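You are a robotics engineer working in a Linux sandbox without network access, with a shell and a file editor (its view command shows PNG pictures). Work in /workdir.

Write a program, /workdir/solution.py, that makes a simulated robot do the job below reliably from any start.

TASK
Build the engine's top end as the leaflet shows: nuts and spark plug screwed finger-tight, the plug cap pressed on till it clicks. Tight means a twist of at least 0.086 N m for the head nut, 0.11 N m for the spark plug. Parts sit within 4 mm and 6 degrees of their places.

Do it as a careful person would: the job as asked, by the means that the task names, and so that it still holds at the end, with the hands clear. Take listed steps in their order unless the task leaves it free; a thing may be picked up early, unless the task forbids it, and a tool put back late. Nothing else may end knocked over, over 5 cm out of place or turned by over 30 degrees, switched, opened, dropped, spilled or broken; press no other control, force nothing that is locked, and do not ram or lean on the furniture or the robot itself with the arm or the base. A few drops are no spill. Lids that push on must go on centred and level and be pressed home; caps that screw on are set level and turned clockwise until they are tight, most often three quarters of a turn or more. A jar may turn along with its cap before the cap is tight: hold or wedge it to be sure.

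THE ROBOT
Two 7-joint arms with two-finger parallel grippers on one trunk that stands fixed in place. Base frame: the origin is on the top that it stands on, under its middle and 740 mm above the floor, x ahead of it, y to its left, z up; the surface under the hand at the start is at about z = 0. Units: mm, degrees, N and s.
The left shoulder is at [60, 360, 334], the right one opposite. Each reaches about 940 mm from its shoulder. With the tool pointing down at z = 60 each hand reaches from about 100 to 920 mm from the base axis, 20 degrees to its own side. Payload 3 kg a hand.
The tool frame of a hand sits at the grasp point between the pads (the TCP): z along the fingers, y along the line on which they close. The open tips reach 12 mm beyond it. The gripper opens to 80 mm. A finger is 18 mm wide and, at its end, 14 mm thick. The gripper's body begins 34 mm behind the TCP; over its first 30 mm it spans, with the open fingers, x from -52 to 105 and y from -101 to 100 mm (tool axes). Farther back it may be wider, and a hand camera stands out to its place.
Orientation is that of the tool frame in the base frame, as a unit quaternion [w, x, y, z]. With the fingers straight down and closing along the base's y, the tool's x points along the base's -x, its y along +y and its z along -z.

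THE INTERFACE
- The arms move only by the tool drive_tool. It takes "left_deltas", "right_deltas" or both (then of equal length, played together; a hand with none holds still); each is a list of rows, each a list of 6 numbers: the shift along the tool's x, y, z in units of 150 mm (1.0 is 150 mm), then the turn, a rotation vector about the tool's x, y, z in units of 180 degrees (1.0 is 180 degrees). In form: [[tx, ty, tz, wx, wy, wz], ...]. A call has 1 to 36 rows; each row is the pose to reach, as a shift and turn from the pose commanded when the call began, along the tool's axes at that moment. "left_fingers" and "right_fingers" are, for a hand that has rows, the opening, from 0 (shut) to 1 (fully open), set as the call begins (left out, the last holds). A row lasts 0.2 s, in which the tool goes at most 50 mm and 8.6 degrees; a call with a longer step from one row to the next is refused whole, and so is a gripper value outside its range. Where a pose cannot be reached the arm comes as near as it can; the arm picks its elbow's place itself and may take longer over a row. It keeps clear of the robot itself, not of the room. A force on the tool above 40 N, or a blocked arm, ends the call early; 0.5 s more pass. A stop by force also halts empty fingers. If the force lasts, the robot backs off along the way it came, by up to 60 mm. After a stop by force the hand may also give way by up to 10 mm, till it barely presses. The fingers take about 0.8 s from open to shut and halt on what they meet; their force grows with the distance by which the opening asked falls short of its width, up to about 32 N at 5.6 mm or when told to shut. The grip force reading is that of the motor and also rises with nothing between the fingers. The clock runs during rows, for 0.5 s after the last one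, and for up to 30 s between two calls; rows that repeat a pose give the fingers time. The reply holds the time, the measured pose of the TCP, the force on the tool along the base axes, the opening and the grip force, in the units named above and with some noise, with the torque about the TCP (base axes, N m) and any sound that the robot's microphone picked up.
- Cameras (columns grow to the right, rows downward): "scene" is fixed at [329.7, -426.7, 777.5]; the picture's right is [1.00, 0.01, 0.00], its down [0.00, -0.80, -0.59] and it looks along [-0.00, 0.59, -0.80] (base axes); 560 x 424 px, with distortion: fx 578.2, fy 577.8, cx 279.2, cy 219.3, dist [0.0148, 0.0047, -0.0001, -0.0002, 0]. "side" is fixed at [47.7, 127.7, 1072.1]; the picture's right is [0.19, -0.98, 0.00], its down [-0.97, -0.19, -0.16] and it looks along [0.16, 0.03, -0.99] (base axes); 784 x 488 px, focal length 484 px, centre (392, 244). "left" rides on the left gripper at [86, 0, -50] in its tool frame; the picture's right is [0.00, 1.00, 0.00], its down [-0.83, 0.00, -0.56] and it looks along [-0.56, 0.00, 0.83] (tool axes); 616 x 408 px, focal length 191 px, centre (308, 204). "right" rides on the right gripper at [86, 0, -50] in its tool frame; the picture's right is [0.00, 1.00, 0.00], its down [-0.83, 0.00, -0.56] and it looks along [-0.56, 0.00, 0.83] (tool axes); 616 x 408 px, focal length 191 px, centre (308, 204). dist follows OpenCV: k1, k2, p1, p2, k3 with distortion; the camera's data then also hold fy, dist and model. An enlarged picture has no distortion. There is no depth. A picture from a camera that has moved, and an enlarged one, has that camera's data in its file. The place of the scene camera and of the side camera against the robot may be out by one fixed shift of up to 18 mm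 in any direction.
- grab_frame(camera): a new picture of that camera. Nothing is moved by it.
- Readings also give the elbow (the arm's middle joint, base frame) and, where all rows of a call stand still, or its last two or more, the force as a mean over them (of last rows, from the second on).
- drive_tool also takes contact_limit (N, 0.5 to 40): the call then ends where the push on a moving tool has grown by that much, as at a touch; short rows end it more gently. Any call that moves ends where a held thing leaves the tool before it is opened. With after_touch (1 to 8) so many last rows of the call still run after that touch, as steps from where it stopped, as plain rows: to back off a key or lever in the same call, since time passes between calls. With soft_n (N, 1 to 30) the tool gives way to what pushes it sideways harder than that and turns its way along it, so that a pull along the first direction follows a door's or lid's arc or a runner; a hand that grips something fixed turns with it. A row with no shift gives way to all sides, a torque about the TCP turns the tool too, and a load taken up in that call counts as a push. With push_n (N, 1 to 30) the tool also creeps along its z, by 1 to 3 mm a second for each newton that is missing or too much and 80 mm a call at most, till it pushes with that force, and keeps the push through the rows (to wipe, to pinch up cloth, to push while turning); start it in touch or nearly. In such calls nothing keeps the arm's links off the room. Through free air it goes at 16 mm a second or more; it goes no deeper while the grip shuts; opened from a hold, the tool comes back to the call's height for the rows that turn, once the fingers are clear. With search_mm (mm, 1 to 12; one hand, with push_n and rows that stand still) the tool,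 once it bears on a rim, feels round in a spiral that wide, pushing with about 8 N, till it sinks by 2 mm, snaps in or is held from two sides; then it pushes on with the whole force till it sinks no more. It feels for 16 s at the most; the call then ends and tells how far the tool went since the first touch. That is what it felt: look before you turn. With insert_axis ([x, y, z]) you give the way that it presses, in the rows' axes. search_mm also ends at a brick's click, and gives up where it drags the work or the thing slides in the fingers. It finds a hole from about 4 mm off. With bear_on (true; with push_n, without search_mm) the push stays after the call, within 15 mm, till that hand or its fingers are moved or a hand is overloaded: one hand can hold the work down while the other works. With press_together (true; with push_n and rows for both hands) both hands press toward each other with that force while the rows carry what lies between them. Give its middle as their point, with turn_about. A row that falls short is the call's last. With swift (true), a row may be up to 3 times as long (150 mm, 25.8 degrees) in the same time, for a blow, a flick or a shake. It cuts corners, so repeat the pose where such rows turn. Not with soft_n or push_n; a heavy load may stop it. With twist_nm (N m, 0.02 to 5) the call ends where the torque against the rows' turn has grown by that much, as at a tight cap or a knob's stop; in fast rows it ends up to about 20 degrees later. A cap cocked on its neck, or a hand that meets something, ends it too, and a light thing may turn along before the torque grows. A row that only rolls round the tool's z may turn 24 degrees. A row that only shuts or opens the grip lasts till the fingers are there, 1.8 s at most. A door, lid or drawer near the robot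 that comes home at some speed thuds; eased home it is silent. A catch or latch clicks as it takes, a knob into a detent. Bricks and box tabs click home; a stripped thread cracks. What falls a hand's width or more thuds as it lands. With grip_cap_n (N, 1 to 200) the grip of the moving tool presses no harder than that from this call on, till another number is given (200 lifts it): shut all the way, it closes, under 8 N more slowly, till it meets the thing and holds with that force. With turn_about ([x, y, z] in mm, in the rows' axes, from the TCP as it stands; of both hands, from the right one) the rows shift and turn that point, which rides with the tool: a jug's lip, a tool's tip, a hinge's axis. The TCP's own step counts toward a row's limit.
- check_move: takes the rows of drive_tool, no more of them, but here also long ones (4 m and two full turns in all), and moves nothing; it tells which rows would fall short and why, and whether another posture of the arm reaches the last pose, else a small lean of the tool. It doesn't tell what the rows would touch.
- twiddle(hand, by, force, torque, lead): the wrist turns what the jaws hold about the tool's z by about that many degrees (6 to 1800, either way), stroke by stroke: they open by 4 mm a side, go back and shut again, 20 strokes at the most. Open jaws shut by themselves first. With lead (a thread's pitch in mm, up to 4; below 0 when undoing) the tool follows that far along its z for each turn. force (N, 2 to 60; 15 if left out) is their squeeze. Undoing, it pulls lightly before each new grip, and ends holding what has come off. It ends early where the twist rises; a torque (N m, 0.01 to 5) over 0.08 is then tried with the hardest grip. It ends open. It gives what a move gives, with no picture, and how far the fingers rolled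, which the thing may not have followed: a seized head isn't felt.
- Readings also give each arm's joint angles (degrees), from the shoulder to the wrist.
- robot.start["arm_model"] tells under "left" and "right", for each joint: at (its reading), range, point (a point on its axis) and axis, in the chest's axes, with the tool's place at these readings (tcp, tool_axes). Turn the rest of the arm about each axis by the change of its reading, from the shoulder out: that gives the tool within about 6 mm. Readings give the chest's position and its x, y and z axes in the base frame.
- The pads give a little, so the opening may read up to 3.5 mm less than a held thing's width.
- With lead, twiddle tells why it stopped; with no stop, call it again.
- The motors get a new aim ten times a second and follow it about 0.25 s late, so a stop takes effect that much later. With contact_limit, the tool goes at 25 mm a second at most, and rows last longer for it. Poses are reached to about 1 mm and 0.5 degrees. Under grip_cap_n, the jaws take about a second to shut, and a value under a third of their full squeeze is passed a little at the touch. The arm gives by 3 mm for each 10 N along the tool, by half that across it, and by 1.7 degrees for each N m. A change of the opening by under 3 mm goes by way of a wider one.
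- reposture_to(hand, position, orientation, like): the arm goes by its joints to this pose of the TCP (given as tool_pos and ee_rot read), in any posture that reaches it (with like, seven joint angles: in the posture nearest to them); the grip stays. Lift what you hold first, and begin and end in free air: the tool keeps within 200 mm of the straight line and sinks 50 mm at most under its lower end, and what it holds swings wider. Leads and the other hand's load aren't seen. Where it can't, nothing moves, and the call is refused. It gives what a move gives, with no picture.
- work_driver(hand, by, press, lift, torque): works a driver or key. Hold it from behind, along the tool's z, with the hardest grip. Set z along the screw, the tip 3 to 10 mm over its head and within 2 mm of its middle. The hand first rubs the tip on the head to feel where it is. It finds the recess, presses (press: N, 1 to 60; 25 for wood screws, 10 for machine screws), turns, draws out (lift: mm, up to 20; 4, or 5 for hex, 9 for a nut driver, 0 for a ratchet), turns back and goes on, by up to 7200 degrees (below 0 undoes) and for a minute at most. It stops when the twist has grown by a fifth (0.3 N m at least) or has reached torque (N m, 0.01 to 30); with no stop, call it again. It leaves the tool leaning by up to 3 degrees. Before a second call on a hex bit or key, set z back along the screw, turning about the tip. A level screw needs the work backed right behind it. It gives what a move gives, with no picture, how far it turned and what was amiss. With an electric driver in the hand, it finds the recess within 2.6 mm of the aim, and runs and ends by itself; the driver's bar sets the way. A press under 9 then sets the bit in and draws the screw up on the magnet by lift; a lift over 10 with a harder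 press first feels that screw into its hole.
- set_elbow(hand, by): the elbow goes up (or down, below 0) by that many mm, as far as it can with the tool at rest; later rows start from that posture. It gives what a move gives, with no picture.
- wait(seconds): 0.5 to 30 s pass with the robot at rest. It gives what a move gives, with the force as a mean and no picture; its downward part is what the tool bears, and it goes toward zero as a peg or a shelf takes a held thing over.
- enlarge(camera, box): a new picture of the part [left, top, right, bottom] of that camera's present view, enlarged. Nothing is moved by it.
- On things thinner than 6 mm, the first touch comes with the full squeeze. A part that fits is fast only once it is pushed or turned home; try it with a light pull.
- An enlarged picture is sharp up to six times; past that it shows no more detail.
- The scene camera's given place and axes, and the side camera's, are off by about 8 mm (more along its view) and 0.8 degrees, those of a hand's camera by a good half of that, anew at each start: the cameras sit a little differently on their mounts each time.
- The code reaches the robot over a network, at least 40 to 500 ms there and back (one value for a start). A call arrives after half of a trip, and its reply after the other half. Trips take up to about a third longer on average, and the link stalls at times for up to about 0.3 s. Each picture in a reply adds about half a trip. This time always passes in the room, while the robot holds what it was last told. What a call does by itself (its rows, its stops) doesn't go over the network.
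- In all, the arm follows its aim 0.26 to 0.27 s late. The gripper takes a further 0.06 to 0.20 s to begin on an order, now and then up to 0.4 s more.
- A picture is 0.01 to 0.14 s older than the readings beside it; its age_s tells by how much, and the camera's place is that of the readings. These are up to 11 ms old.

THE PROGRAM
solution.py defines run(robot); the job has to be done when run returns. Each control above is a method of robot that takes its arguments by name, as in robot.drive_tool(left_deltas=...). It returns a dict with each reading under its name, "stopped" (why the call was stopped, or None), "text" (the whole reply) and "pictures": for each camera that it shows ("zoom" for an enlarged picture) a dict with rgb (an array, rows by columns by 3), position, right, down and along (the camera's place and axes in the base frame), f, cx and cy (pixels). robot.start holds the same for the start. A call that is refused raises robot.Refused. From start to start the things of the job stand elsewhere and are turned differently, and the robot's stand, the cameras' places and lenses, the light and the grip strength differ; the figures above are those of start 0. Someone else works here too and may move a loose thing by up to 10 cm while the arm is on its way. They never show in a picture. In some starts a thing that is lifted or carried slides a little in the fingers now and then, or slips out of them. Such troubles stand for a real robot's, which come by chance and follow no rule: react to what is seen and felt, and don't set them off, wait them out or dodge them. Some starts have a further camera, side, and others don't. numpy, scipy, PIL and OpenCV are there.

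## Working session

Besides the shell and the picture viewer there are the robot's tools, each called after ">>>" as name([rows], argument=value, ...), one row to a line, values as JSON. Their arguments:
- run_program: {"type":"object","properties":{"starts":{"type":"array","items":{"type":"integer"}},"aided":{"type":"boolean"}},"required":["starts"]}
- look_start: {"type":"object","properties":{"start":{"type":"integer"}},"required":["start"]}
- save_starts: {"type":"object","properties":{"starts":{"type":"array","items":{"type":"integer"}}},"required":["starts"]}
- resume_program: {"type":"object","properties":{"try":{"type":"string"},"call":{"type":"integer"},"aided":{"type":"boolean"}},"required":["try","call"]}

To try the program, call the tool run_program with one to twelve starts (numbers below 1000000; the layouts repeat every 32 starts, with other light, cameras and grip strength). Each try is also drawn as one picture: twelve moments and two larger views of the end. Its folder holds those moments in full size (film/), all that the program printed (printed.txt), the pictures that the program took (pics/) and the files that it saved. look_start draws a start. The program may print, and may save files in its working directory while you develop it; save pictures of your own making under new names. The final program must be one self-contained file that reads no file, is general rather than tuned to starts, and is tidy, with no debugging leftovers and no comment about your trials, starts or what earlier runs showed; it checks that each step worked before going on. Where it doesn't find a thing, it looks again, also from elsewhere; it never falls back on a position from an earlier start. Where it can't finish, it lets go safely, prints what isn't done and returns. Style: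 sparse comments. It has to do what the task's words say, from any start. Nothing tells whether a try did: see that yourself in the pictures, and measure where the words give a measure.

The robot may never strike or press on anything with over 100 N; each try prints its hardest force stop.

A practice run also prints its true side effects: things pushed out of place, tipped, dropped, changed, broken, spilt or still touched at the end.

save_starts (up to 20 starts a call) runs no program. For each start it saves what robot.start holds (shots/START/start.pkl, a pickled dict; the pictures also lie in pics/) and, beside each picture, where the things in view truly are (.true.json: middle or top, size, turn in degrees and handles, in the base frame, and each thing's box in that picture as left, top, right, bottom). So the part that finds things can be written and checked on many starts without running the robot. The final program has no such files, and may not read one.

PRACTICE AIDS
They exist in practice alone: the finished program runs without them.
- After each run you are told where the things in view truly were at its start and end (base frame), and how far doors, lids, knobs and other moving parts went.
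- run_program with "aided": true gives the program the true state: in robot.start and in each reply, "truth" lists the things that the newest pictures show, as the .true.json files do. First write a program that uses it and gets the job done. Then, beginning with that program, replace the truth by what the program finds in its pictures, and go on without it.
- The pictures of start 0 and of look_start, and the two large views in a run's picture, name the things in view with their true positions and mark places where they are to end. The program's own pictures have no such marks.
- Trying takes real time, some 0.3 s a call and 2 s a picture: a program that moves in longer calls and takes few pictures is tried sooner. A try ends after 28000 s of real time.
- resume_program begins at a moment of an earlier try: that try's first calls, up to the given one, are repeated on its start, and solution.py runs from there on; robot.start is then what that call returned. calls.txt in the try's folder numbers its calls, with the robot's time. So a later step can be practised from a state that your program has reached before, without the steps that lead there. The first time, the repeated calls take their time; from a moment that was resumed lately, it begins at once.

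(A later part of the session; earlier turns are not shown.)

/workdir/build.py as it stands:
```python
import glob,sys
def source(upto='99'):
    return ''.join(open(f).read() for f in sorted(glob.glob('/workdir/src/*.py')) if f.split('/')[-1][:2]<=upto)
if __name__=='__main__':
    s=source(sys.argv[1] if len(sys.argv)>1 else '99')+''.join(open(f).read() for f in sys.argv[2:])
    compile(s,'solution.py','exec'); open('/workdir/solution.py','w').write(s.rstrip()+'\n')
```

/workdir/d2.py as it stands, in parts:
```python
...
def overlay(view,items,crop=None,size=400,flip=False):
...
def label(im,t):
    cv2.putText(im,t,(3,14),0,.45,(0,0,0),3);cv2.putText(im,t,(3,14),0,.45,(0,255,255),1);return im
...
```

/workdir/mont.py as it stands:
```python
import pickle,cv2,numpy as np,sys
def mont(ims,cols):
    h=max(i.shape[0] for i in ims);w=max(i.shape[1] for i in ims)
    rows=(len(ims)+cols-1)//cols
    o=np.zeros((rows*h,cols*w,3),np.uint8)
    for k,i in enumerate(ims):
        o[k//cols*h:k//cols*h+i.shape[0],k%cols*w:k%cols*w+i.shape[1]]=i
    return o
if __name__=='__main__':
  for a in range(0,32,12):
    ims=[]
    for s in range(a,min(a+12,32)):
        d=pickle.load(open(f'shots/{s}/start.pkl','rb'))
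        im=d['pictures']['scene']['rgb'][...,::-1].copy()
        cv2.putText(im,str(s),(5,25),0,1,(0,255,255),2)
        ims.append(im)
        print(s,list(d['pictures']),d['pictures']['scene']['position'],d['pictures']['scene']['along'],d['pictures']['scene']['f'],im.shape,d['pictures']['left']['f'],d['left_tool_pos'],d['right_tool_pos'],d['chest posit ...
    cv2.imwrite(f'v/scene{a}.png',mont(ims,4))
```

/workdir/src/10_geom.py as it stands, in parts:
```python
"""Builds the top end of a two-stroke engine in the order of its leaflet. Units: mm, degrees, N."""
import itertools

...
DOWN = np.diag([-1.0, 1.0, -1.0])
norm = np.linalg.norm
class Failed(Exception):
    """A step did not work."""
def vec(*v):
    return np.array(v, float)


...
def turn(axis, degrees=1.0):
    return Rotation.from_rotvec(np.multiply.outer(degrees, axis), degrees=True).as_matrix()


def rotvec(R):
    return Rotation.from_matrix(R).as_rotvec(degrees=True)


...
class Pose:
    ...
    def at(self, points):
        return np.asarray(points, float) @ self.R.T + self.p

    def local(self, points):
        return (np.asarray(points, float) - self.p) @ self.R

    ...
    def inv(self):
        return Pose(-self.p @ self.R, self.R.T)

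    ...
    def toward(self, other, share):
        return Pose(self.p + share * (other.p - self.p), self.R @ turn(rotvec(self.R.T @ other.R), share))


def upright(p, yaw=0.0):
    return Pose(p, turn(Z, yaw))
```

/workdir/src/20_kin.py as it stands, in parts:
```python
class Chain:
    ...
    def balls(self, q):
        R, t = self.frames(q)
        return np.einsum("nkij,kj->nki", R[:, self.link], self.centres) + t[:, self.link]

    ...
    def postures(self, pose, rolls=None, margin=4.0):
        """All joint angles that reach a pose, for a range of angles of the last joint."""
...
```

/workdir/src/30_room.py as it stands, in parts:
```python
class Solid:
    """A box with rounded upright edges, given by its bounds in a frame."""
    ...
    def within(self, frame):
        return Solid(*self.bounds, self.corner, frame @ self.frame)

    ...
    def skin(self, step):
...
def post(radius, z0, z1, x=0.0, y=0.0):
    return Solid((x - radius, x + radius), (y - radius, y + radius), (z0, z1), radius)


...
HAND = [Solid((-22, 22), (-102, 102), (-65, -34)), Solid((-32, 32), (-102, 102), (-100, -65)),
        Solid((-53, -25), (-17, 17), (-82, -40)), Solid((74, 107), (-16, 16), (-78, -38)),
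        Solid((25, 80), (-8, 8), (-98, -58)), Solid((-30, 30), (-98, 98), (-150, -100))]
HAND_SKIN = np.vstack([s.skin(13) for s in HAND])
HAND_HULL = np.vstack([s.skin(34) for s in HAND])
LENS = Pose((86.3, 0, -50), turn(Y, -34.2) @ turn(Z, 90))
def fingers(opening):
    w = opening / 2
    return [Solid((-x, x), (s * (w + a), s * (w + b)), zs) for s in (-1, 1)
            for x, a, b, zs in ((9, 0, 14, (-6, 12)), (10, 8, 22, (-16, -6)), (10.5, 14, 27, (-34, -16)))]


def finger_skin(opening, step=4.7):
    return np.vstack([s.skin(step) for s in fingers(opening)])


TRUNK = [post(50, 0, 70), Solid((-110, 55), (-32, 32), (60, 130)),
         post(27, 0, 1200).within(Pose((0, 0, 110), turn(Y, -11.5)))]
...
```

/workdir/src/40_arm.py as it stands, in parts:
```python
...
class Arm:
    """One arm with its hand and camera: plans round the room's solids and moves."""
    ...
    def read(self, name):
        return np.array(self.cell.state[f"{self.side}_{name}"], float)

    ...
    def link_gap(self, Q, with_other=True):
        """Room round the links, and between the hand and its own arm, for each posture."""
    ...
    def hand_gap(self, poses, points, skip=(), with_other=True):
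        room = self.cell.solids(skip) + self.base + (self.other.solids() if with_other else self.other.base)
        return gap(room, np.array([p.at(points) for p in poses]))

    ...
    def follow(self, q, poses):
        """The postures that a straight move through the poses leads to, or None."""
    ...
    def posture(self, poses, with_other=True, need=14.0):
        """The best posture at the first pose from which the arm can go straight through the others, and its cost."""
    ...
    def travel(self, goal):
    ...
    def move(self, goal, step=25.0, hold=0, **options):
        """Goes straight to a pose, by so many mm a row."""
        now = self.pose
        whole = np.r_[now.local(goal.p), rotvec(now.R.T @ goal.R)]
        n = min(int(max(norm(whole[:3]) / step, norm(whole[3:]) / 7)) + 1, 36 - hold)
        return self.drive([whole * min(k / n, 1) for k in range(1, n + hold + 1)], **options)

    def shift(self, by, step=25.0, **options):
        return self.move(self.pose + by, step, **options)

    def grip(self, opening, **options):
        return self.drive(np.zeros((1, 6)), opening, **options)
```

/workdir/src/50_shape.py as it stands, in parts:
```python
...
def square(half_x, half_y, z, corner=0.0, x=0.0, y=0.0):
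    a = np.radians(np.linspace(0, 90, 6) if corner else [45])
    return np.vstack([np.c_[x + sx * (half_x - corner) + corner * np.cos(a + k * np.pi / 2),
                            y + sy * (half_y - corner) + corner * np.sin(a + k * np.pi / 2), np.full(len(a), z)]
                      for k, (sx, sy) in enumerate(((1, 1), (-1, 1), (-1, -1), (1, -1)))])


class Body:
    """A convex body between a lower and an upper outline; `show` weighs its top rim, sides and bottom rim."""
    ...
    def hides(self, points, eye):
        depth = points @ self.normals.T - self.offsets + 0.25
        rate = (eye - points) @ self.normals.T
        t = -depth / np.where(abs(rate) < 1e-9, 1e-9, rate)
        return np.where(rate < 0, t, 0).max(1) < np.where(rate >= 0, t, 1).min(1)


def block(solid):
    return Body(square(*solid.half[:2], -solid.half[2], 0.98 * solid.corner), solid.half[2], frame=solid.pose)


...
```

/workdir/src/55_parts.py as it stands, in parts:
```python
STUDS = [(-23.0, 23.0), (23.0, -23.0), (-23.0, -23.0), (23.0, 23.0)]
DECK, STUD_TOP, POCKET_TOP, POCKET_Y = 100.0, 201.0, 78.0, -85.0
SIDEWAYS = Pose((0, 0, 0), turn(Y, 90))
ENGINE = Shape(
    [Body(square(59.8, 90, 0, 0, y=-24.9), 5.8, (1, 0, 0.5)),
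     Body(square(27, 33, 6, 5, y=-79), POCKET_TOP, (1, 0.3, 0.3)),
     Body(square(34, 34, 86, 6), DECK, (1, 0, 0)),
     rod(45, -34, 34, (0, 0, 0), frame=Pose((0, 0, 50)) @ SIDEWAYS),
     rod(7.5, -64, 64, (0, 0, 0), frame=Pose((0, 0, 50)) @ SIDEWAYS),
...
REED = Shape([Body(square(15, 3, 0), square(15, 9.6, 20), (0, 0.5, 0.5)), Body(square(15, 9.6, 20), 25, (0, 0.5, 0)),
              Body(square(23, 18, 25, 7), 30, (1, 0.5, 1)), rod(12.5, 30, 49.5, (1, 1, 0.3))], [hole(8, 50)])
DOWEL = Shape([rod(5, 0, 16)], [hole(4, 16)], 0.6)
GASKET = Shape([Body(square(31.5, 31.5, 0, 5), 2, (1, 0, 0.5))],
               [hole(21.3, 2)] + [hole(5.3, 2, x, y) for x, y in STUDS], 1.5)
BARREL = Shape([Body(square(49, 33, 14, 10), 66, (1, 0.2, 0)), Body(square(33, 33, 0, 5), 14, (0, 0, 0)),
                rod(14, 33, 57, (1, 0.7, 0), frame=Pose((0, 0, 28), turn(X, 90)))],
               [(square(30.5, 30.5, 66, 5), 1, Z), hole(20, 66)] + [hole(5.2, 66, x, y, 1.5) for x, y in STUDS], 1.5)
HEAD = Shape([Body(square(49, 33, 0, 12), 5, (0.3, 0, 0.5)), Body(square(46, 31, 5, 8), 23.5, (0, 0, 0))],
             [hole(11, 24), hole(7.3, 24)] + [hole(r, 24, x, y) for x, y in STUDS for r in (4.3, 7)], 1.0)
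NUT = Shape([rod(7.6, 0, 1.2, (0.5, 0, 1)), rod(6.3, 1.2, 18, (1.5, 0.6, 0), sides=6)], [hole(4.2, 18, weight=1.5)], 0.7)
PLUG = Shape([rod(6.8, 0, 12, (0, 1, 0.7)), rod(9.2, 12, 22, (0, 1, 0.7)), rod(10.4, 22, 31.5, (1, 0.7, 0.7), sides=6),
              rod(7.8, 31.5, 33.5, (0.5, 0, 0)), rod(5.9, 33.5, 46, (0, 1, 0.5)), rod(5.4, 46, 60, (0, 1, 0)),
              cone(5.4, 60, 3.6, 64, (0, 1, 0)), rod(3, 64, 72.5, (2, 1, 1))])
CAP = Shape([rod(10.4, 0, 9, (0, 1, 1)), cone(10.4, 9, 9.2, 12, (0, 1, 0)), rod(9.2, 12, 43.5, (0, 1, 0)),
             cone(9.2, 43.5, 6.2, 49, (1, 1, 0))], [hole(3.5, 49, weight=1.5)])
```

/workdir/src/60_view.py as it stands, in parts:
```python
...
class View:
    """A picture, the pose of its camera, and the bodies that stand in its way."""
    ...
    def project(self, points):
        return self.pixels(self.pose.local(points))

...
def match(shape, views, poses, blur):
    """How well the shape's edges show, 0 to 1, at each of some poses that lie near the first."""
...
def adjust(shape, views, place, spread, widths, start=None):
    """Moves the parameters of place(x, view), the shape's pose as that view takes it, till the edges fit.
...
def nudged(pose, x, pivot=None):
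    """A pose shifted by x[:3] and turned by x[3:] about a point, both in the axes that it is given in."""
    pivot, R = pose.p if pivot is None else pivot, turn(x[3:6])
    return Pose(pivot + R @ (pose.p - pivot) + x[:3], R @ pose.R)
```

View /workdir/v/a.png

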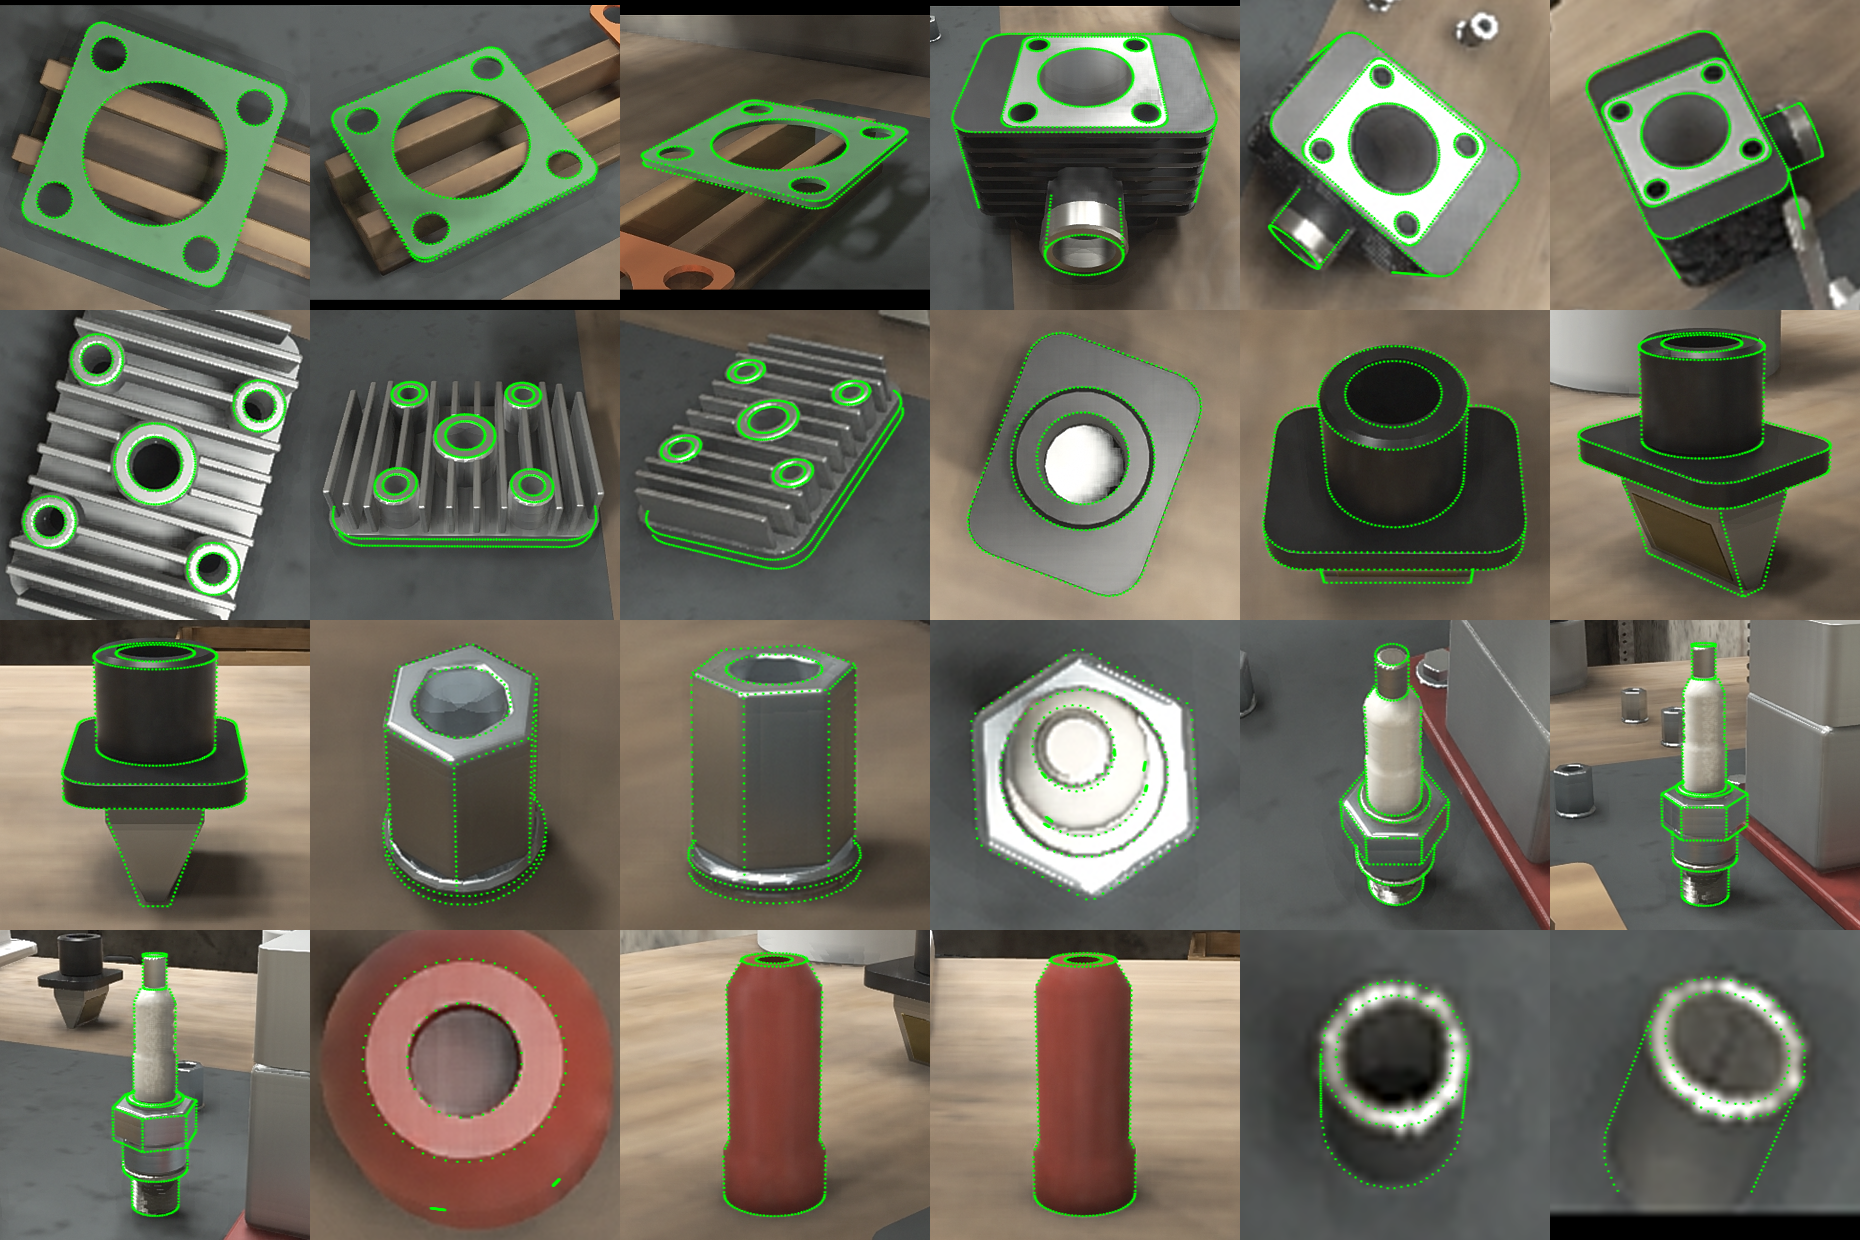

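```bash
cd /workdir; python3 - <<'E'
s=open('src/55_parts.py').read()
s=s.replace("rod(10.4, 0, 9, (0, 1, 1))","rod(10.4, 0, 9, (0.5, 1, 1))").replace("rod(9.2, 12, 43.5, (0, 1, 0))","rod(9.2, 12, 43.5, (0.5, 1, 0))").replace("6.2, 49,","6.0, 49,")
s=s.replace("Body(square(49, 33, 0, 12), 5, (0.3, 0, 0.5))","Body(square(47, 31.5, 0, 11), 5, (0.3, 0, 0.5))")
s=s.replace("rod(7.6, 0, 1.2, (0.5, 0, 1))","rod(7.3, 0.5, 1.4, (0.5, 0, 1))")
s+='''class Kind:
    """A kind of part. It is gripped `height` above its foot, across `width`; `flats` is the turn between two like grips."""

    def __init__(self, name, shape, solids, width, height, flats, period):
        self.name, self.shape, self.solids, self.width, self.height = name, shape, solids, width, height
        self.flats, self.period = flats, period
        self.top = max(s.bounds[2, 1] for s in solids)
        self.skin = np.vstack([s.skin(16) for s in solids])
        self.middle = vec(0, 0, self.top / 2)
        self.size = 2 * norm(self.skin - self.middle, axis=1).max()


PLATE = [Solid((-31.5, 31.5), (-31.5, 31.5), (0, 2), 5)]
KINDS = {k.name: k for k in (
    Kind("reed valve", REED, [Solid((-23, 23), (-18, 18), (0, 30), 7), post(12.5, 30, 50)], 25, 45, 10, 180),
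    Kind("dowel", DOWEL, [post(5, 0, 16)], 10, 16, 15, 0),
    Kind("base gasket", GASKET, PLATE, 63, 9, 90, 90),
    Kind("barrel", BARREL, [Solid((-49, 49), (-33, 33), (0, 66), 10), Solid((-14, 14), (-57, -33), (14, 42))], 66, 68, 180, 360),
    Kind("head gasket", GASKET, PLATE, 63, 9, 90, 90),
    Kind("head", HEAD, [Solid((-49, 49), (-33, 33), (0, 24), 10)], 66, 17, 180, 180),
    Kind("nut", NUT, [post(7.5, 0, 18)], 13, 17, 60, 60),
    Kind("spark plug", PLUG, [post(12, 0, 33), post(6, 33, 73)], 12, 49, 15, 60),
    Kind("plug cap", CAP, [post(10.5, 0, 49)], 18.5, 40, 15, 0))}
CASE = [Solid((-60, 60), (-115, 65), (0, 6)), Solid((-27, 27), (-112, -40), (0, POCKET_TOP), 5),
        Solid((-34, 34), (-34, 34), (0, DECK), 5), post(20, DECK, 136)]
CASE += [post(r, -h, h).within(Pose((0, 0, 50)) @ SIDEWAYS) for r, h in ((45, 37), (18, 45), (8, 65))]
CASE += [post(3.5, DECK, STUD_TOP, x, y) for x, y in STUDS] + [post(7, 0, 12, x, y) for x in (-49, 49) for y in (-104, 54)]


class Thing:
    def __init__(self, kind, pose):
        self.kind, self.pose = kind, pose

    @property
    def middle(self):
        return self.pose.at(self.kind.middle)

    def solids(self):
        return [s.within(self.pose) for s in self.kind.solids]


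'''
open('src/55_parts.py','w').write(s)
E
cat > src/70_cell.py <<'E'
SAFE_Z = 300.0
PICTURE = vec(616, 408)
FOCAL = 190.7


def hand_pose(p, yaw=0.0, lean=0.0):
    """The tool pointing down, with its camera on the side away from `yaw`; `lean` turns the camera to look down."""
    return Pose(p, turn(Z, yaw) @ turn(Y, lean) @ DOWN)


def view_pose(target, azimuth, elevation, distance, lean):
    """The tool's pose that puts its camera at this bearing from a target."""
    eye = target + distance * (turn(Z, azimuth) @ turn(Y, -elevation) @ X)
    R = hand_pose((0, 0, 0), azimuth + 180, lean).R
    return Pose(eye - R @ LENS.p, R)


class Cell:
    """The robot, and what it knows of the bench."""

    def __init__(self, robot):
        self.robot, self.state = robot, dict(robot.start)
        self.arms = [Arm(self, side) for side in ("left", "right")]
        self.arms[0].other, self.arms[1].other = self.arms[::-1]
        self.fixed = {"trunk": TRUNK, "bench": [Solid((-3000, 3000), (-3000, 3000), (-100, 0))]}
        self.things = []
        self.engine = None

    def call(self, control, **arguments):
        try:
            reply = getattr(self.robot, control)(**arguments)
        except self.robot.Refused as refusal:
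            raise Failed(f"{control} was refused: {refusal}") from None
        self.state.update(reply)
        return reply

    def solids(self, skip=()):
        return ([s for name, group in self.fixed.items() if name not in skip for s in group]
                + [s for thing in self.things if thing not in skip for s in thing.solids()])

    def look(self, arm, target=None, size=None):
        """A picture from a hand's camera; with a target, enlarged to show `size` mm round it."""
        if target is None:
            picture = self.call("grab_frame", camera=arm.side)["pictures"][arm.side]
        else:
            seen = (arm.pose @ LENS @ arm.mount).local(target)
            half = PICTURE / 2 / np.clip(PICTURE[1] * seen[2] ** 2 / (FOCAL * size * norm(seen)), 1.01, 6)
            middle = np.clip(PICTURE / 2 + FOCAL * seen[:2] / seen[2], half, PICTURE - half)
            picture = self.call("enlarge", camera=arm.side, box=np.r_[middle - half, middle + half].tolist())["pictures"]["zoom"]
        hands = [s.within(a.pose) for a in self.arms for s in HAND[:2] + fingers(a.opening)]
        return View(picture, arm.mount, [block(s) for s in hands])

    def screened(self, view, skip=()):
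        """The same view, with the other known things near its line of sight as screens."""
        other = copy.copy(view)
        other.screens = view.screens + [block(s) for s in self.solids(("bench", "walls", *skip))]
        return other

    def in_sight(self, eye, points, extra=(), skip=()):
        bodies = [block(s) for s in self.solids(("bench", "walls", *skip)) + list(extra)]
        return 1 - np.any([b.hides(points, eye) for b in bodies], 0).mean()

    def make_way(self, arm, postures):
        """Takes the other arm to rest if it stands near any of these postures."""
        other = arm.other
        mine = np.vstack([arm.chain.balls(postures).reshape(-1, 3)] + [p.at(HAND_HULL[::4]) for p in arm.chain.tool(postures)])
        radii = np.r_[np.tile(arm.chain.radii, len(postures)), np.zeros(len(postures) * len(HAND_HULL[::4]))]

        def room(q):
            theirs = np.vstack([other.chain.balls(q)[0], other.chain.tool(q)[0].at(HAND_HULL[::4])])
            sizes = np.r_[other.chain.radii, np.full(len(HAND_HULL[::4]), 25)]
            return (norm(mine[:, None] - theirs, axis=-1) - radii[:, None] - sizes).min()

        if room(other.q) > 30:
            return
        rests = np.array([(a, b, 0, c, 0, 180 - c - b, a) for a in (0, -20, 20, -45, -80) for b, c in ((-50, 145), (-45, 100), (-50, 50))])
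        rests = rests[other.link_gap(rests) > 20]
        rests = rests[other.hand_gap(other.chain.tool(rests), HAND_HULL) > 30]
        if len(rests):
            self.rise(other)
            other.travel(max(rests, key=lambda q: min(room(q), 90) - 0.1 * norm(q - other.q)))

    def rise(self, arm):
        """Lifts the hand straight up, as far toward a safe height as it is free to go."""
        shell = np.vstack([HAND_HULL, arm.load])
        now = arm.pose
        for height in np.arange(SAFE_Z - now.p[2], 10, -45):
            poses = [now + Z * h for h in np.arange(height, 0, -20)]
            path = arm.follow(arm.q, [now, poses[0]])
            if path is not None and arm.link_gap(path[1:]).min() > 8 and arm.hand_gap(poses, shell).min() > 4:
                arm.move(poses[0], 40)
                return

    def plan(self, arm, poses, load=np.zeros((0, 3))):
        """How to come to the first pose from above, so as to go on straight through the others: (cost, posture) or None."""
        shell = np.vstack([HAND_HULL, load])
        first = poses[0]
        for height in [*np.arange(SAFE_Z - first.p[2], 10, -45), 0]:
            above = [first + Z * h for h in np.arange(height, 0, -20)]
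            if above and arm.hand_gap(above, shell, with_other=False).min() < 6:
                continue
            found = arm.posture(above[:1] + poses, with_other=False)
            if found:
                return found[1] + 0.1 * (SAFE_Z - first.p[2] - height), found[0]
            if arm.posture(poses, with_other=False) is None:
                return None
        return None

    def go(self, arm, poses):
        """Brings the hand to the first of some poses that it is then to pass."""
        path = arm.follow(arm.q, [arm.pose] + poses) if norm(arm.pose.p - poses[0].p) < 130 else None
        if path is not None and norm(rotvec(arm.pose.R.T @ poses[0].R)) < 100:
            between = [arm.pose.toward(poses[0], k) for k in np.linspace(0.1, 0.9, 9)]
            shell = np.vstack([HAND_SKIN, finger_skin(arm.opening, 10), arm.load])
            if arm.link_gap(path, False).min() > 14 and arm.hand_gap(between, shell, with_other=False).min() > 6:
                self.make_way(arm, path[::2])
                return arm.move(poses[0])
        plan = self.plan(arm, poses, arm.load)
        if plan is None:
            raise Failed(f"the {arm.side} arm does not reach {poses[0].p.round()}")
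        path = arm.follow(plan[1], arm.chain.tool(plan[1]) + poses)
        self.rise(arm)
        self.make_way(arm, np.vstack([np.linspace(arm.q, plan[1], 6), plan[1] if path is None else path[::2]]))
        arm.travel(plan[1])
        return arm.move(poses[0], 35)

    def go_look(self, arm, target, bearings, skip=()):
        """Goes to the best of some (azimuth, elevation, distance, cost) from which a target is in sight."""
        choices = []
        shell = np.vstack([HAND_HULL, finger_skin(arm.opening, 30)])
        around = target + 9 * np.vstack([np.eye(3), -np.eye(3)[:2]])
        for azimuth, elevation, distance, cost in bearings:
            for lean in (0, 15, 30):
                pose = view_pose(target, azimuth, elevation, distance, lean)
                off = elevation - 55.8 - lean
                if abs(off + 3) > 33 or arm.hand_gap([pose], shell, with_other=False)[0] < 25:
                    continue
                found = arm.posture([pose], with_other=False, need=20)
                if found:
                    choices.append((found[1] + cost + 0.7 * abs(off), len(choices), pose))
        for _, _, pose in sorted(choices):
            if self.in_sight((pose @ LENS).p, around, arm.base + arm.other.base, skip) > 0.7:
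                return self.go(arm, [pose])
        raise Failed(f"the {arm.side} camera has no view of {target.round()}")

    def register(self, view, shape, pose, reach):
        """The shift across the line of sight that lays a shape on its picture, and how well it then fits."""
        across = view.pose.R[:, :2]
        x = np.zeros(2)
        if reach > 2:
            grid = sorted(itertools.product(np.arange(-reach, reach + 1, 1.5) - reach % -1.5 * 0, repeat=2), key=norm)
            x = np.array(grid[match(shape, [view], [pose + across @ g for g in grid], 1.2).argmax()])
        x = adjust(shape, [view], lambda x, _: pose + across @ x, (20, 20), (1.0, 0.5, 0.25)[reach < 1:], x)
        return across @ x, match(shape, [view], [pose + across @ x], 0.3)[0]

    def calibrate(self, arm):
        """Finds how the camera truly sits on its hand, from views of the engine."""
        views, target = [], self.engine.at((0, -25, 100))
        near = np.degrees(np.arctan2(*(arm.shoulder - target)[1::-1]))
        for azimuth, elevation in ((near - 75, 55), (near - 30, 88), (near, 50), (near + 75, 55), (near + 140, 70)):
            try:
                self.go_look(arm, target, [(azimuth + d, elevation + e, r, 2 * abs(d) + 2 * abs(e) + abs(r - 280) / 2)
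                                           for d in (0, -20, 20, -40, 40) for e in (0, -15) for r in (280, 360)], ("engine",))
            except Failed:
                continue
            views.append(self.look(arm, target, 230))
        return views

    def solve_mount(self, arm, views):
        engine = self.engine

        def place(x, view):
            return view.pose @ (view.given @ nudged(Pose(), x[:6])).inv @ nudged(engine, np.r_[x[6:9], 0, 0, x[9]])

        spread = vec(6, 6, 8, 0.7, 0.7, 0.7, 10, 10, 0.7, 2)
        corners = square(25, 55, 0, y=-30)
        corners = np.vstack([corners, corners * 0.5 + 200 * Z])
        seen = [view.project((engine + self.register(view, ENGINE, engine, 21)[0]).at(corners)) for view in views]

        def misses(x):
            return np.concatenate([x / spread] + [(v.project(place(x, v).at(corners)) - uv).ravel() / 8 for v, uv in zip(views, seen)])

        x = least_squares(misses, np.zeros(10), loss="soft_l1").x
        x = adjust(ENGINE, views, place, spread, (2.5, 1.5, 0.8, 0.4, 0.25, 0.25), x)
        arm.mount = nudged(Pose(), x[:6])
        arm.engine = nudged(engine, np.r_[x[6:9], 0, 0, x[9]])
        return [match(ENGINE, [v], [place(x, v)], 0.3)[0] for v in views]


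E
sed -i 's/^import itertools/import copy\nimport itertools/' src/10_geom.py
sed -i 's/ - reach % -1.5 \* 0//' src/70_cell.py
cat > dbg.py <<'E'
import pickle,time
np.set_printoptions(precision=2,suppress=True,linewidth=170)
LOG=[]
_look=Cell.look
def look(self,arm,target=None,size=None):
    v=_look(self,arm,target,size)
    LOG.append(dict(rgb=v.rgb,f=v.f,centre=v.centre,given=(v.given.p,v.given.R),pose=(v.pose.p,v.pose.R),hand=arm.side,t=self.state['time_s'],tag=TAG[0],
       tools=[(a.pose.p,a.pose.R,a.opening) for a in self.arms],target=target,items=[]))
    v.rec=LOG[-1]
    return v
Cell.look=look
TAG=['']
def note(v,name,pose): v.rec['items'].append((name,pose.p,pose.R))
def dump(): pickle.dump(LOG,open('log.pkl','wb'))
def say(cell,*a): print(f"[{cell.state['time_s']:.0f}]",*a)
def aided(cell):
    T=cell.state['truth']
    g=[t for t in T if t['name']=='base gasket'][0]['centre']
    E=cell.engine=Pose((g[0]+75,g[1]-245,0))
    cell.fixed['walls']=[Solid((-2000,2000),(410,600),(0,2000),0,E),Solid((405,600),(-2000,2000),(0,2000),0,E)]
    cell.fixed['next']=[Solid((-130,130),(-600,-420),(0,32),0,E),Solid((-130,400),(-1500,-580),(0,260),0,E),Solid((165,400),(-1500,-450),(0,265),0,E)]
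    cell.fixed['holder']=[Solid((40,100),(-330,-190),(0,40),0,E)]
    cell.fixed['rack']=[Solid((-92,-58),(105,295),(0,18),0,E)]
    cell.fixed['engine']=[s.within(E) for s in CASE]
    names={'hollow dowel':'dowel','cylinder barrel':'barrel','cylinder head':'head','head nut':'nut'}
    for t in T:
        n=names.get(t['name'],t['name'])
        if n=='top end leaflet':
            cell.fixed['leaflet']=[Solid((-210,210),(0,150),(0,305)).within(upright(t['centre'][:2]+[0],t['yaw'])@Pose((0,-97,0),turn(X,-28.7)))]
        elif n in KINDS:
            P=upright(t['centre'][:2]+[t['foot_top_z'][0]],t['yaw'])
            if n=='barrel': P=P@Pose((0,12,0))
            cell.things.append(Thing(KINDS[n],P))
E
cat >> d2.py <<'E'
def load(run):
    d=glob.glob(f'/workdir/runs/{run}*')[-1] if run else sorted(glob.glob('/workdir/runs/*'))[-1]
    out=[]
    for r in pickle.load(open(d+'/log.pkl','rb')):
        v=View.__new__(View);v.rgb=r['rgb'];v.f=r['f'];v.centre=r['centre'];v.given=Pose(*r['given']);v.pose=Pose(*r['pose']);v.fields={};v.rec=r
        v.screens=[block(s.within(Pose(p,R))) for p,R,w in r['tools'] for s in HAND[:2]+fingers(w)]
        out.append(v)
    return out
def shape_of(n): return KINDS[n].shape if n in KINDS else globals()[n]
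def sheet(V,idx,cols=4,scale=.75,marks=True,name='v/a.png'):
    ims=[]
    for i in idx:
        v=V[i];im=overlay(v,[(shape_of(n),Pose(p,R)) for n,p,R in v.rec['items']] if marks else [],flip=True)
        ims.append(label(cv2.resize(im,None,fx=scale,fy=scale,interpolation=cv2.INTER_AREA),f"{i} {v.rec['hand'][0]} {v.rec['t']:.0f}s {v.rec['tag']}"))
    cv2.imwrite(name,mont(ims,cols))
E
cat > probe.py <<'E'
def run(robot):
    try: probe(robot)
    finally: dump()
def st(cell,arm,r,tag):
    say(cell,tag,'p',arm.engine.local(arm.pose.p),'F',arm.read('wrist_force'),'T',arm.read('ft_torque'),'w',arm.opening,arm.read('gripper_force'),'|',r['stopped'],[l for l in r['text'].split('\n') if not l.startswith(('left_','right_','chest','time_s','left joints','right joints','hardest','stops so'))])
def probe(robot):
    cell=Cell(robot);aided(cell)
    L,R=cell.arms
    for arm in (R,L):
        TAG[0]='cal';t=time.time()
        V=cell.calibrate(arm);f=cell.solve_mount(arm,V)
        say(cell,arm.side,np.array(f),arm.mount.p,rotvec(arm.mount.R),arm.engine.p,arm.engine.yaw,time.time()-t)
    def watch():
        tgt=cell.engine.at((0,0,190))
        cell.go(R,[view_pose(tgt,-75,25,290,-12)])
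    watch()
    def pick(thing,yaws):
        arm=L;k=thing.kind;TAG[0]='pick '+k.name
        op=min(80,k.width+14)
        best=None
        for yaw in yaws:
            G=thing.pose@hand_pose((0,0,k.height),yaw);H=G+Z*70
            g=arm.hand_gap([G,G+Z*20,G+Z*45,H],np.vstack([HAND_SKIN,finger_skin(op)]),(thing,'bench'),False).min()
            if g<2: continue
            p=cell.plan(arm,[H,G])
            if p and (best is None or p[0]-3*min(g,20)<best[0]): best=(p[0]-3*min(g,20),yaw,G,H)
        _,yaw,G,H=best
        arm.grip(op);cell.go(arm,[H,G])
        v=cell.look(arm,thing.middle,k.size*1.2+10)
        x=adjust(k.shape,[v],lambda x,v:nudged(thing.pose,x),[3,3,.3,.01,.01,3],[1.5,.8,.4,.25]);thing.pose=nudged(thing.pose,x);note(v,k.name,thing.pose)
        G=thing.pose@hand_pose((0,0,k.height),yaw)
        say(cell,k.name,'seen',x,'yaw',yaw)
        r=arm.move(G,contact_limit=8);say(cell,' at',arm.pose.p-G.p)
        r=arm.grip(0);st(cell,arm,r,' grip')
        held=arm.pose.inv@thing.pose
        cell.things.remove(thing);arm.load=held.at(k.skin)
        r=arm.shift(Z*50,hold=3);st(cell,arm,r,' lifted');say(cell,arm.read('mean force'))
        return held
    def present(thing,held,goal,lift):
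        arm=L;k=thing.kind;TAG[0]='align '+k.name
        T=arm.engine@goal@held.inv
        cell.go(arm,[T+Z*lift,T])
        for it in range(2):
            P=arm.pose@held
            V=[cell.look(a,P.p+Z*(k.top/2-8),k.size+40) for a in (L,R)]
            for v,a in zip(V,(L,R)):
                s,f=cell.register(v,ENGINE,a.engine,1);say(cell,'  reg',s,f)
                v.pose=arm.engine@(a.engine+s).inv@v.pose;v.rec['pose']=(v.pose.p,v.pose.R);note(v,'ENGINE',arm.engine)
            tool=arm.pose
            sp=[2,2,2,2,3,3 if k.period else .01]
            for W in (V[:1],V):
                x=adjust(k.shape,W,lambda x,v:tool@nudged(held,x,np.zeros(3)),sp,[1.5,.8,.4,.25,.2]);say(cell,'  inhand',x,[match(k.shape,[v],[tool@nudged(held,x,np.zeros(3))],.3)[0].round(2) for v in W])
            held=nudged(held,x,np.zeros(3))
            for v in V: note(v,k.name,tool@held)
            T=arm.engine@goal@held.inv
            for n in range(4):
                arm.move(T+Z*lift);e=arm.pose.p-(T+Z*lift).p;say(cell,'  err',e,rotvec(arm.pose.R@T.R.T))
                if norm(e[:2])<.35: break
            break
        return held,T
    def down(thing,held,T,zs,**kw):
        arm=L;TAG[0]='down '+thing.kind.name
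        for z in zs:
            r=arm.move(T+Z*(z-arm.engine.local((T@held).p)[2]),6,**kw);st(cell,arm,r,f' to {z}: foot {arm.engine.local((arm.pose@held).p)}')
            if r['stopped']: break
        cell.look(R,(arm.pose@held).p+Z*thing.kind.top/2,thing.kind.size+40)
    def release(thing,goal,by=8):
        arm=L;TAG[0]='after '+thing.kind.name
        r=arm.grip(min(80,thing.kind.width+by));st(cell,arm,r,' open');arm.load=np.zeros((0,3))
        r=arm.shift(Z*60);st(cell,arm,r,' up')
        thing.pose=cell.engine@goal;cell.things.append(thing)
        cell.look(R,thing.middle,thing.kind.size+40);r=robot.grab_frame(camera='scene')
        print([(t['name'],t['centre'],t['yaw'],t['tilt']) for t in r['truth'] if norm(np.array(t['centre'][:2])-cell.engine.p[:2])<100 and t['centre'][2]>50])
    get=lambda n:[t for t in cell.things if t.kind.name==n and t.pose.p[2]<40][0]
    t=get('reed valve');held=pick(t,[0,180])
    for y in (90,270):
        goal=upright((0,POCKET_Y,POCKET_TOP),y)
        if (goal@held.inv).R[1,0]<0: break
    held,T=present(t,held,goal,8);down(t,held,T,[70,60,48],contact_limit=6);release(t,goal+Z*-25)
    def free_goal(p,held,yaw): return Pose(p,hand_pose(p,yaw).R@held.R)
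    for x,y in STUDS[::2]:
        t=get('dowel');held=pick(t,range(0,360,15))
        g=free_goal((x,y,STUD_TOP),held,0);g=upright(g.p,g.yaw)
        held,T=present(t,held,g,6);down(t,held,T,[196,186,160],contact_limit=5);release(t,Pose((x,y,92)))
    t=get('base gasket');held=pick(t,[90,270])
    g=upright((0,0,STUD_TOP),round(free_goal((0,0,0),held,0).yaw/90)*90)
    held,T=present(t,held,g,6);down(t,held,T,[196,162],contact_limit=5);release(t,Pose((0,0,100)))
E
python3 build.py 89 dbg.py probe.py
```

```text
(no output)
```

>>> run_program(starts=[26], aided=true)

```text
start 26: the program crashed; ended at 59 s after 39 calls; force stops 0; side effects: none; picture: runs/009_start26/film.png
truly, at the start (base frame, mm): hollow dowel middle [173.0, 226.0, 8.0], turned 127.0 degrees; hollow dowel middle [236.0, -177.0, 8.0], turned -12.0 degrees; base gasket middle [245.0, 400.0, 19.0], turned -90.0 degrees; head gasket middle [245.0, 300.0, 19.0], turned -90.0 degrees; cylinder barrel middle [365.0, 316.0, 33.0], turned -90.0 degrees; cylinder head middle [366.0, 458.0, 12.0], turned 90.0 degrees; reed valve middle [471.0, 164.0, 25.0], turned 177.0 degrees; head nut middle [315.0, -21.0, 9.0], turned 124.0 degrees; head nut middle [184.0, -43.0, 9.0], turned -13.0 degrees; head nut middle [284.0, -232.0, 9.0], turned 130.0 degrees; head nut middle [298.0, -157.0, 9.0], turned -93.0 degrees; spark plug middle [284.0, -94.0, 36.0], turned 36.0 degrees; plug cap middle [136.0, 69.0, 25.0], turned -23.0 degrees; top end leaflet middle [623.0, 181.0, 133.0], turned -89.0 degrees
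truly, at the end (base frame, mm): hollow dowel middle [173.0, 226.0, 8.0], turned 127.0 degrees; hollow dowel middle [236.0, -177.0, 8.0], turned -12.0 degrees; base gasket middle [245.0, 400.0, 19.0], turned -90.0 degrees; head gasket middle [245.0, 300.0, 19.0], turned -90.0 degrees; cylinder barrel middle [365.0, 316.0, 33.0], turned -90.0 degrees; cylinder head middle [366.0, 458.0, 12.0], turned 90.0 degrees; reed valve middle [471.0, 164.0, 25.0], turned 177.0 degrees; head nut middle [315.0, -21.0, 9.0], turned 124.0 degrees; head nut middle [184.0, -43.0, 9.0], turned -13.0 degrees; head nut middle [284.0, -232.0, 9.0], turned 130.0 degrees; head nut middle [298.0, -157.0, 9.0], turned -93.0 degrees; spark plug middle [284.0, -94.0, 36.0], turned 36.0 degrees; plug cap middle [136.0, 69.0, 25.0], turned -23.0 degrees; top end leaflet middle [623.0, 181.0, 133.0], turned -89.0 degrees; scrap tray middle [325.0, -355.0, 15.0], turned -90.0 degrees
[20] right [0.59 0.63 0.58 0.54 0.56] [  2.37  -3.67 -11.28] [-0.27  0.16  0.42] [321.12 154.63   0.2 ] -0.1934186802478233 13.76552700996399
[50] left [0.56 0.62 0.53 0.56 0.6 ] [-0.66 -0.59 -1.23] [-0.36 -0.07  0.29] [320.52 155.69  -1.08] 0.13004087300548292 16.963876485824585
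Traceback (most recent call last):
  File "solution.py", line 891, in run
    try: probe(robot)
         ~~~~~^^^^^^^
  File "solution.py", line 964, in probe
    t=get('reed valve');held=pick(t,[0,180])
                             ~~~~^^^^^^^^^^^
  File "solution.py", line 916, in pick
    _,yaw,G,H=best
    ^^^^^^^^^
TypeError: cannot unpack non-iterable NoneType object
```

```bash
cd /workdir; cat $(ls -d runs/*|tail -1)/printed.txt | cut -c1-260| head -90
```

```text
[20] right [0.59 0.63 0.58 0.54 0.56] [  2.37  -3.67 -11.28] [-0.27  0.16  0.42] [321.12 154.63   0.2 ] -0.1934186802478233 13.76552700996399
[50] left [0.56 0.62 0.53 0.56 0.6 ] [-0.66 -0.59 -1.23] [-0.36 -0.07  0.29] [320.52 155.69  -1.08] 0.13004087300548292 16.963876485824585
Traceback (most recent call last):
  File "solution.py", line 891, in run
    try: probe(robot)
         ~~~~~^^^^^^^
  File "solution.py", line 964, in probe
    t=get('reed valve');held=pick(t,[0,180])
                             ~~~~^^^^^^^^^^^
  File "solution.py", line 916, in pick
    _,yaw,G,H=best
    ^^^^^^^^^
TypeError: cannot unpack non-iterable NoneType object
```

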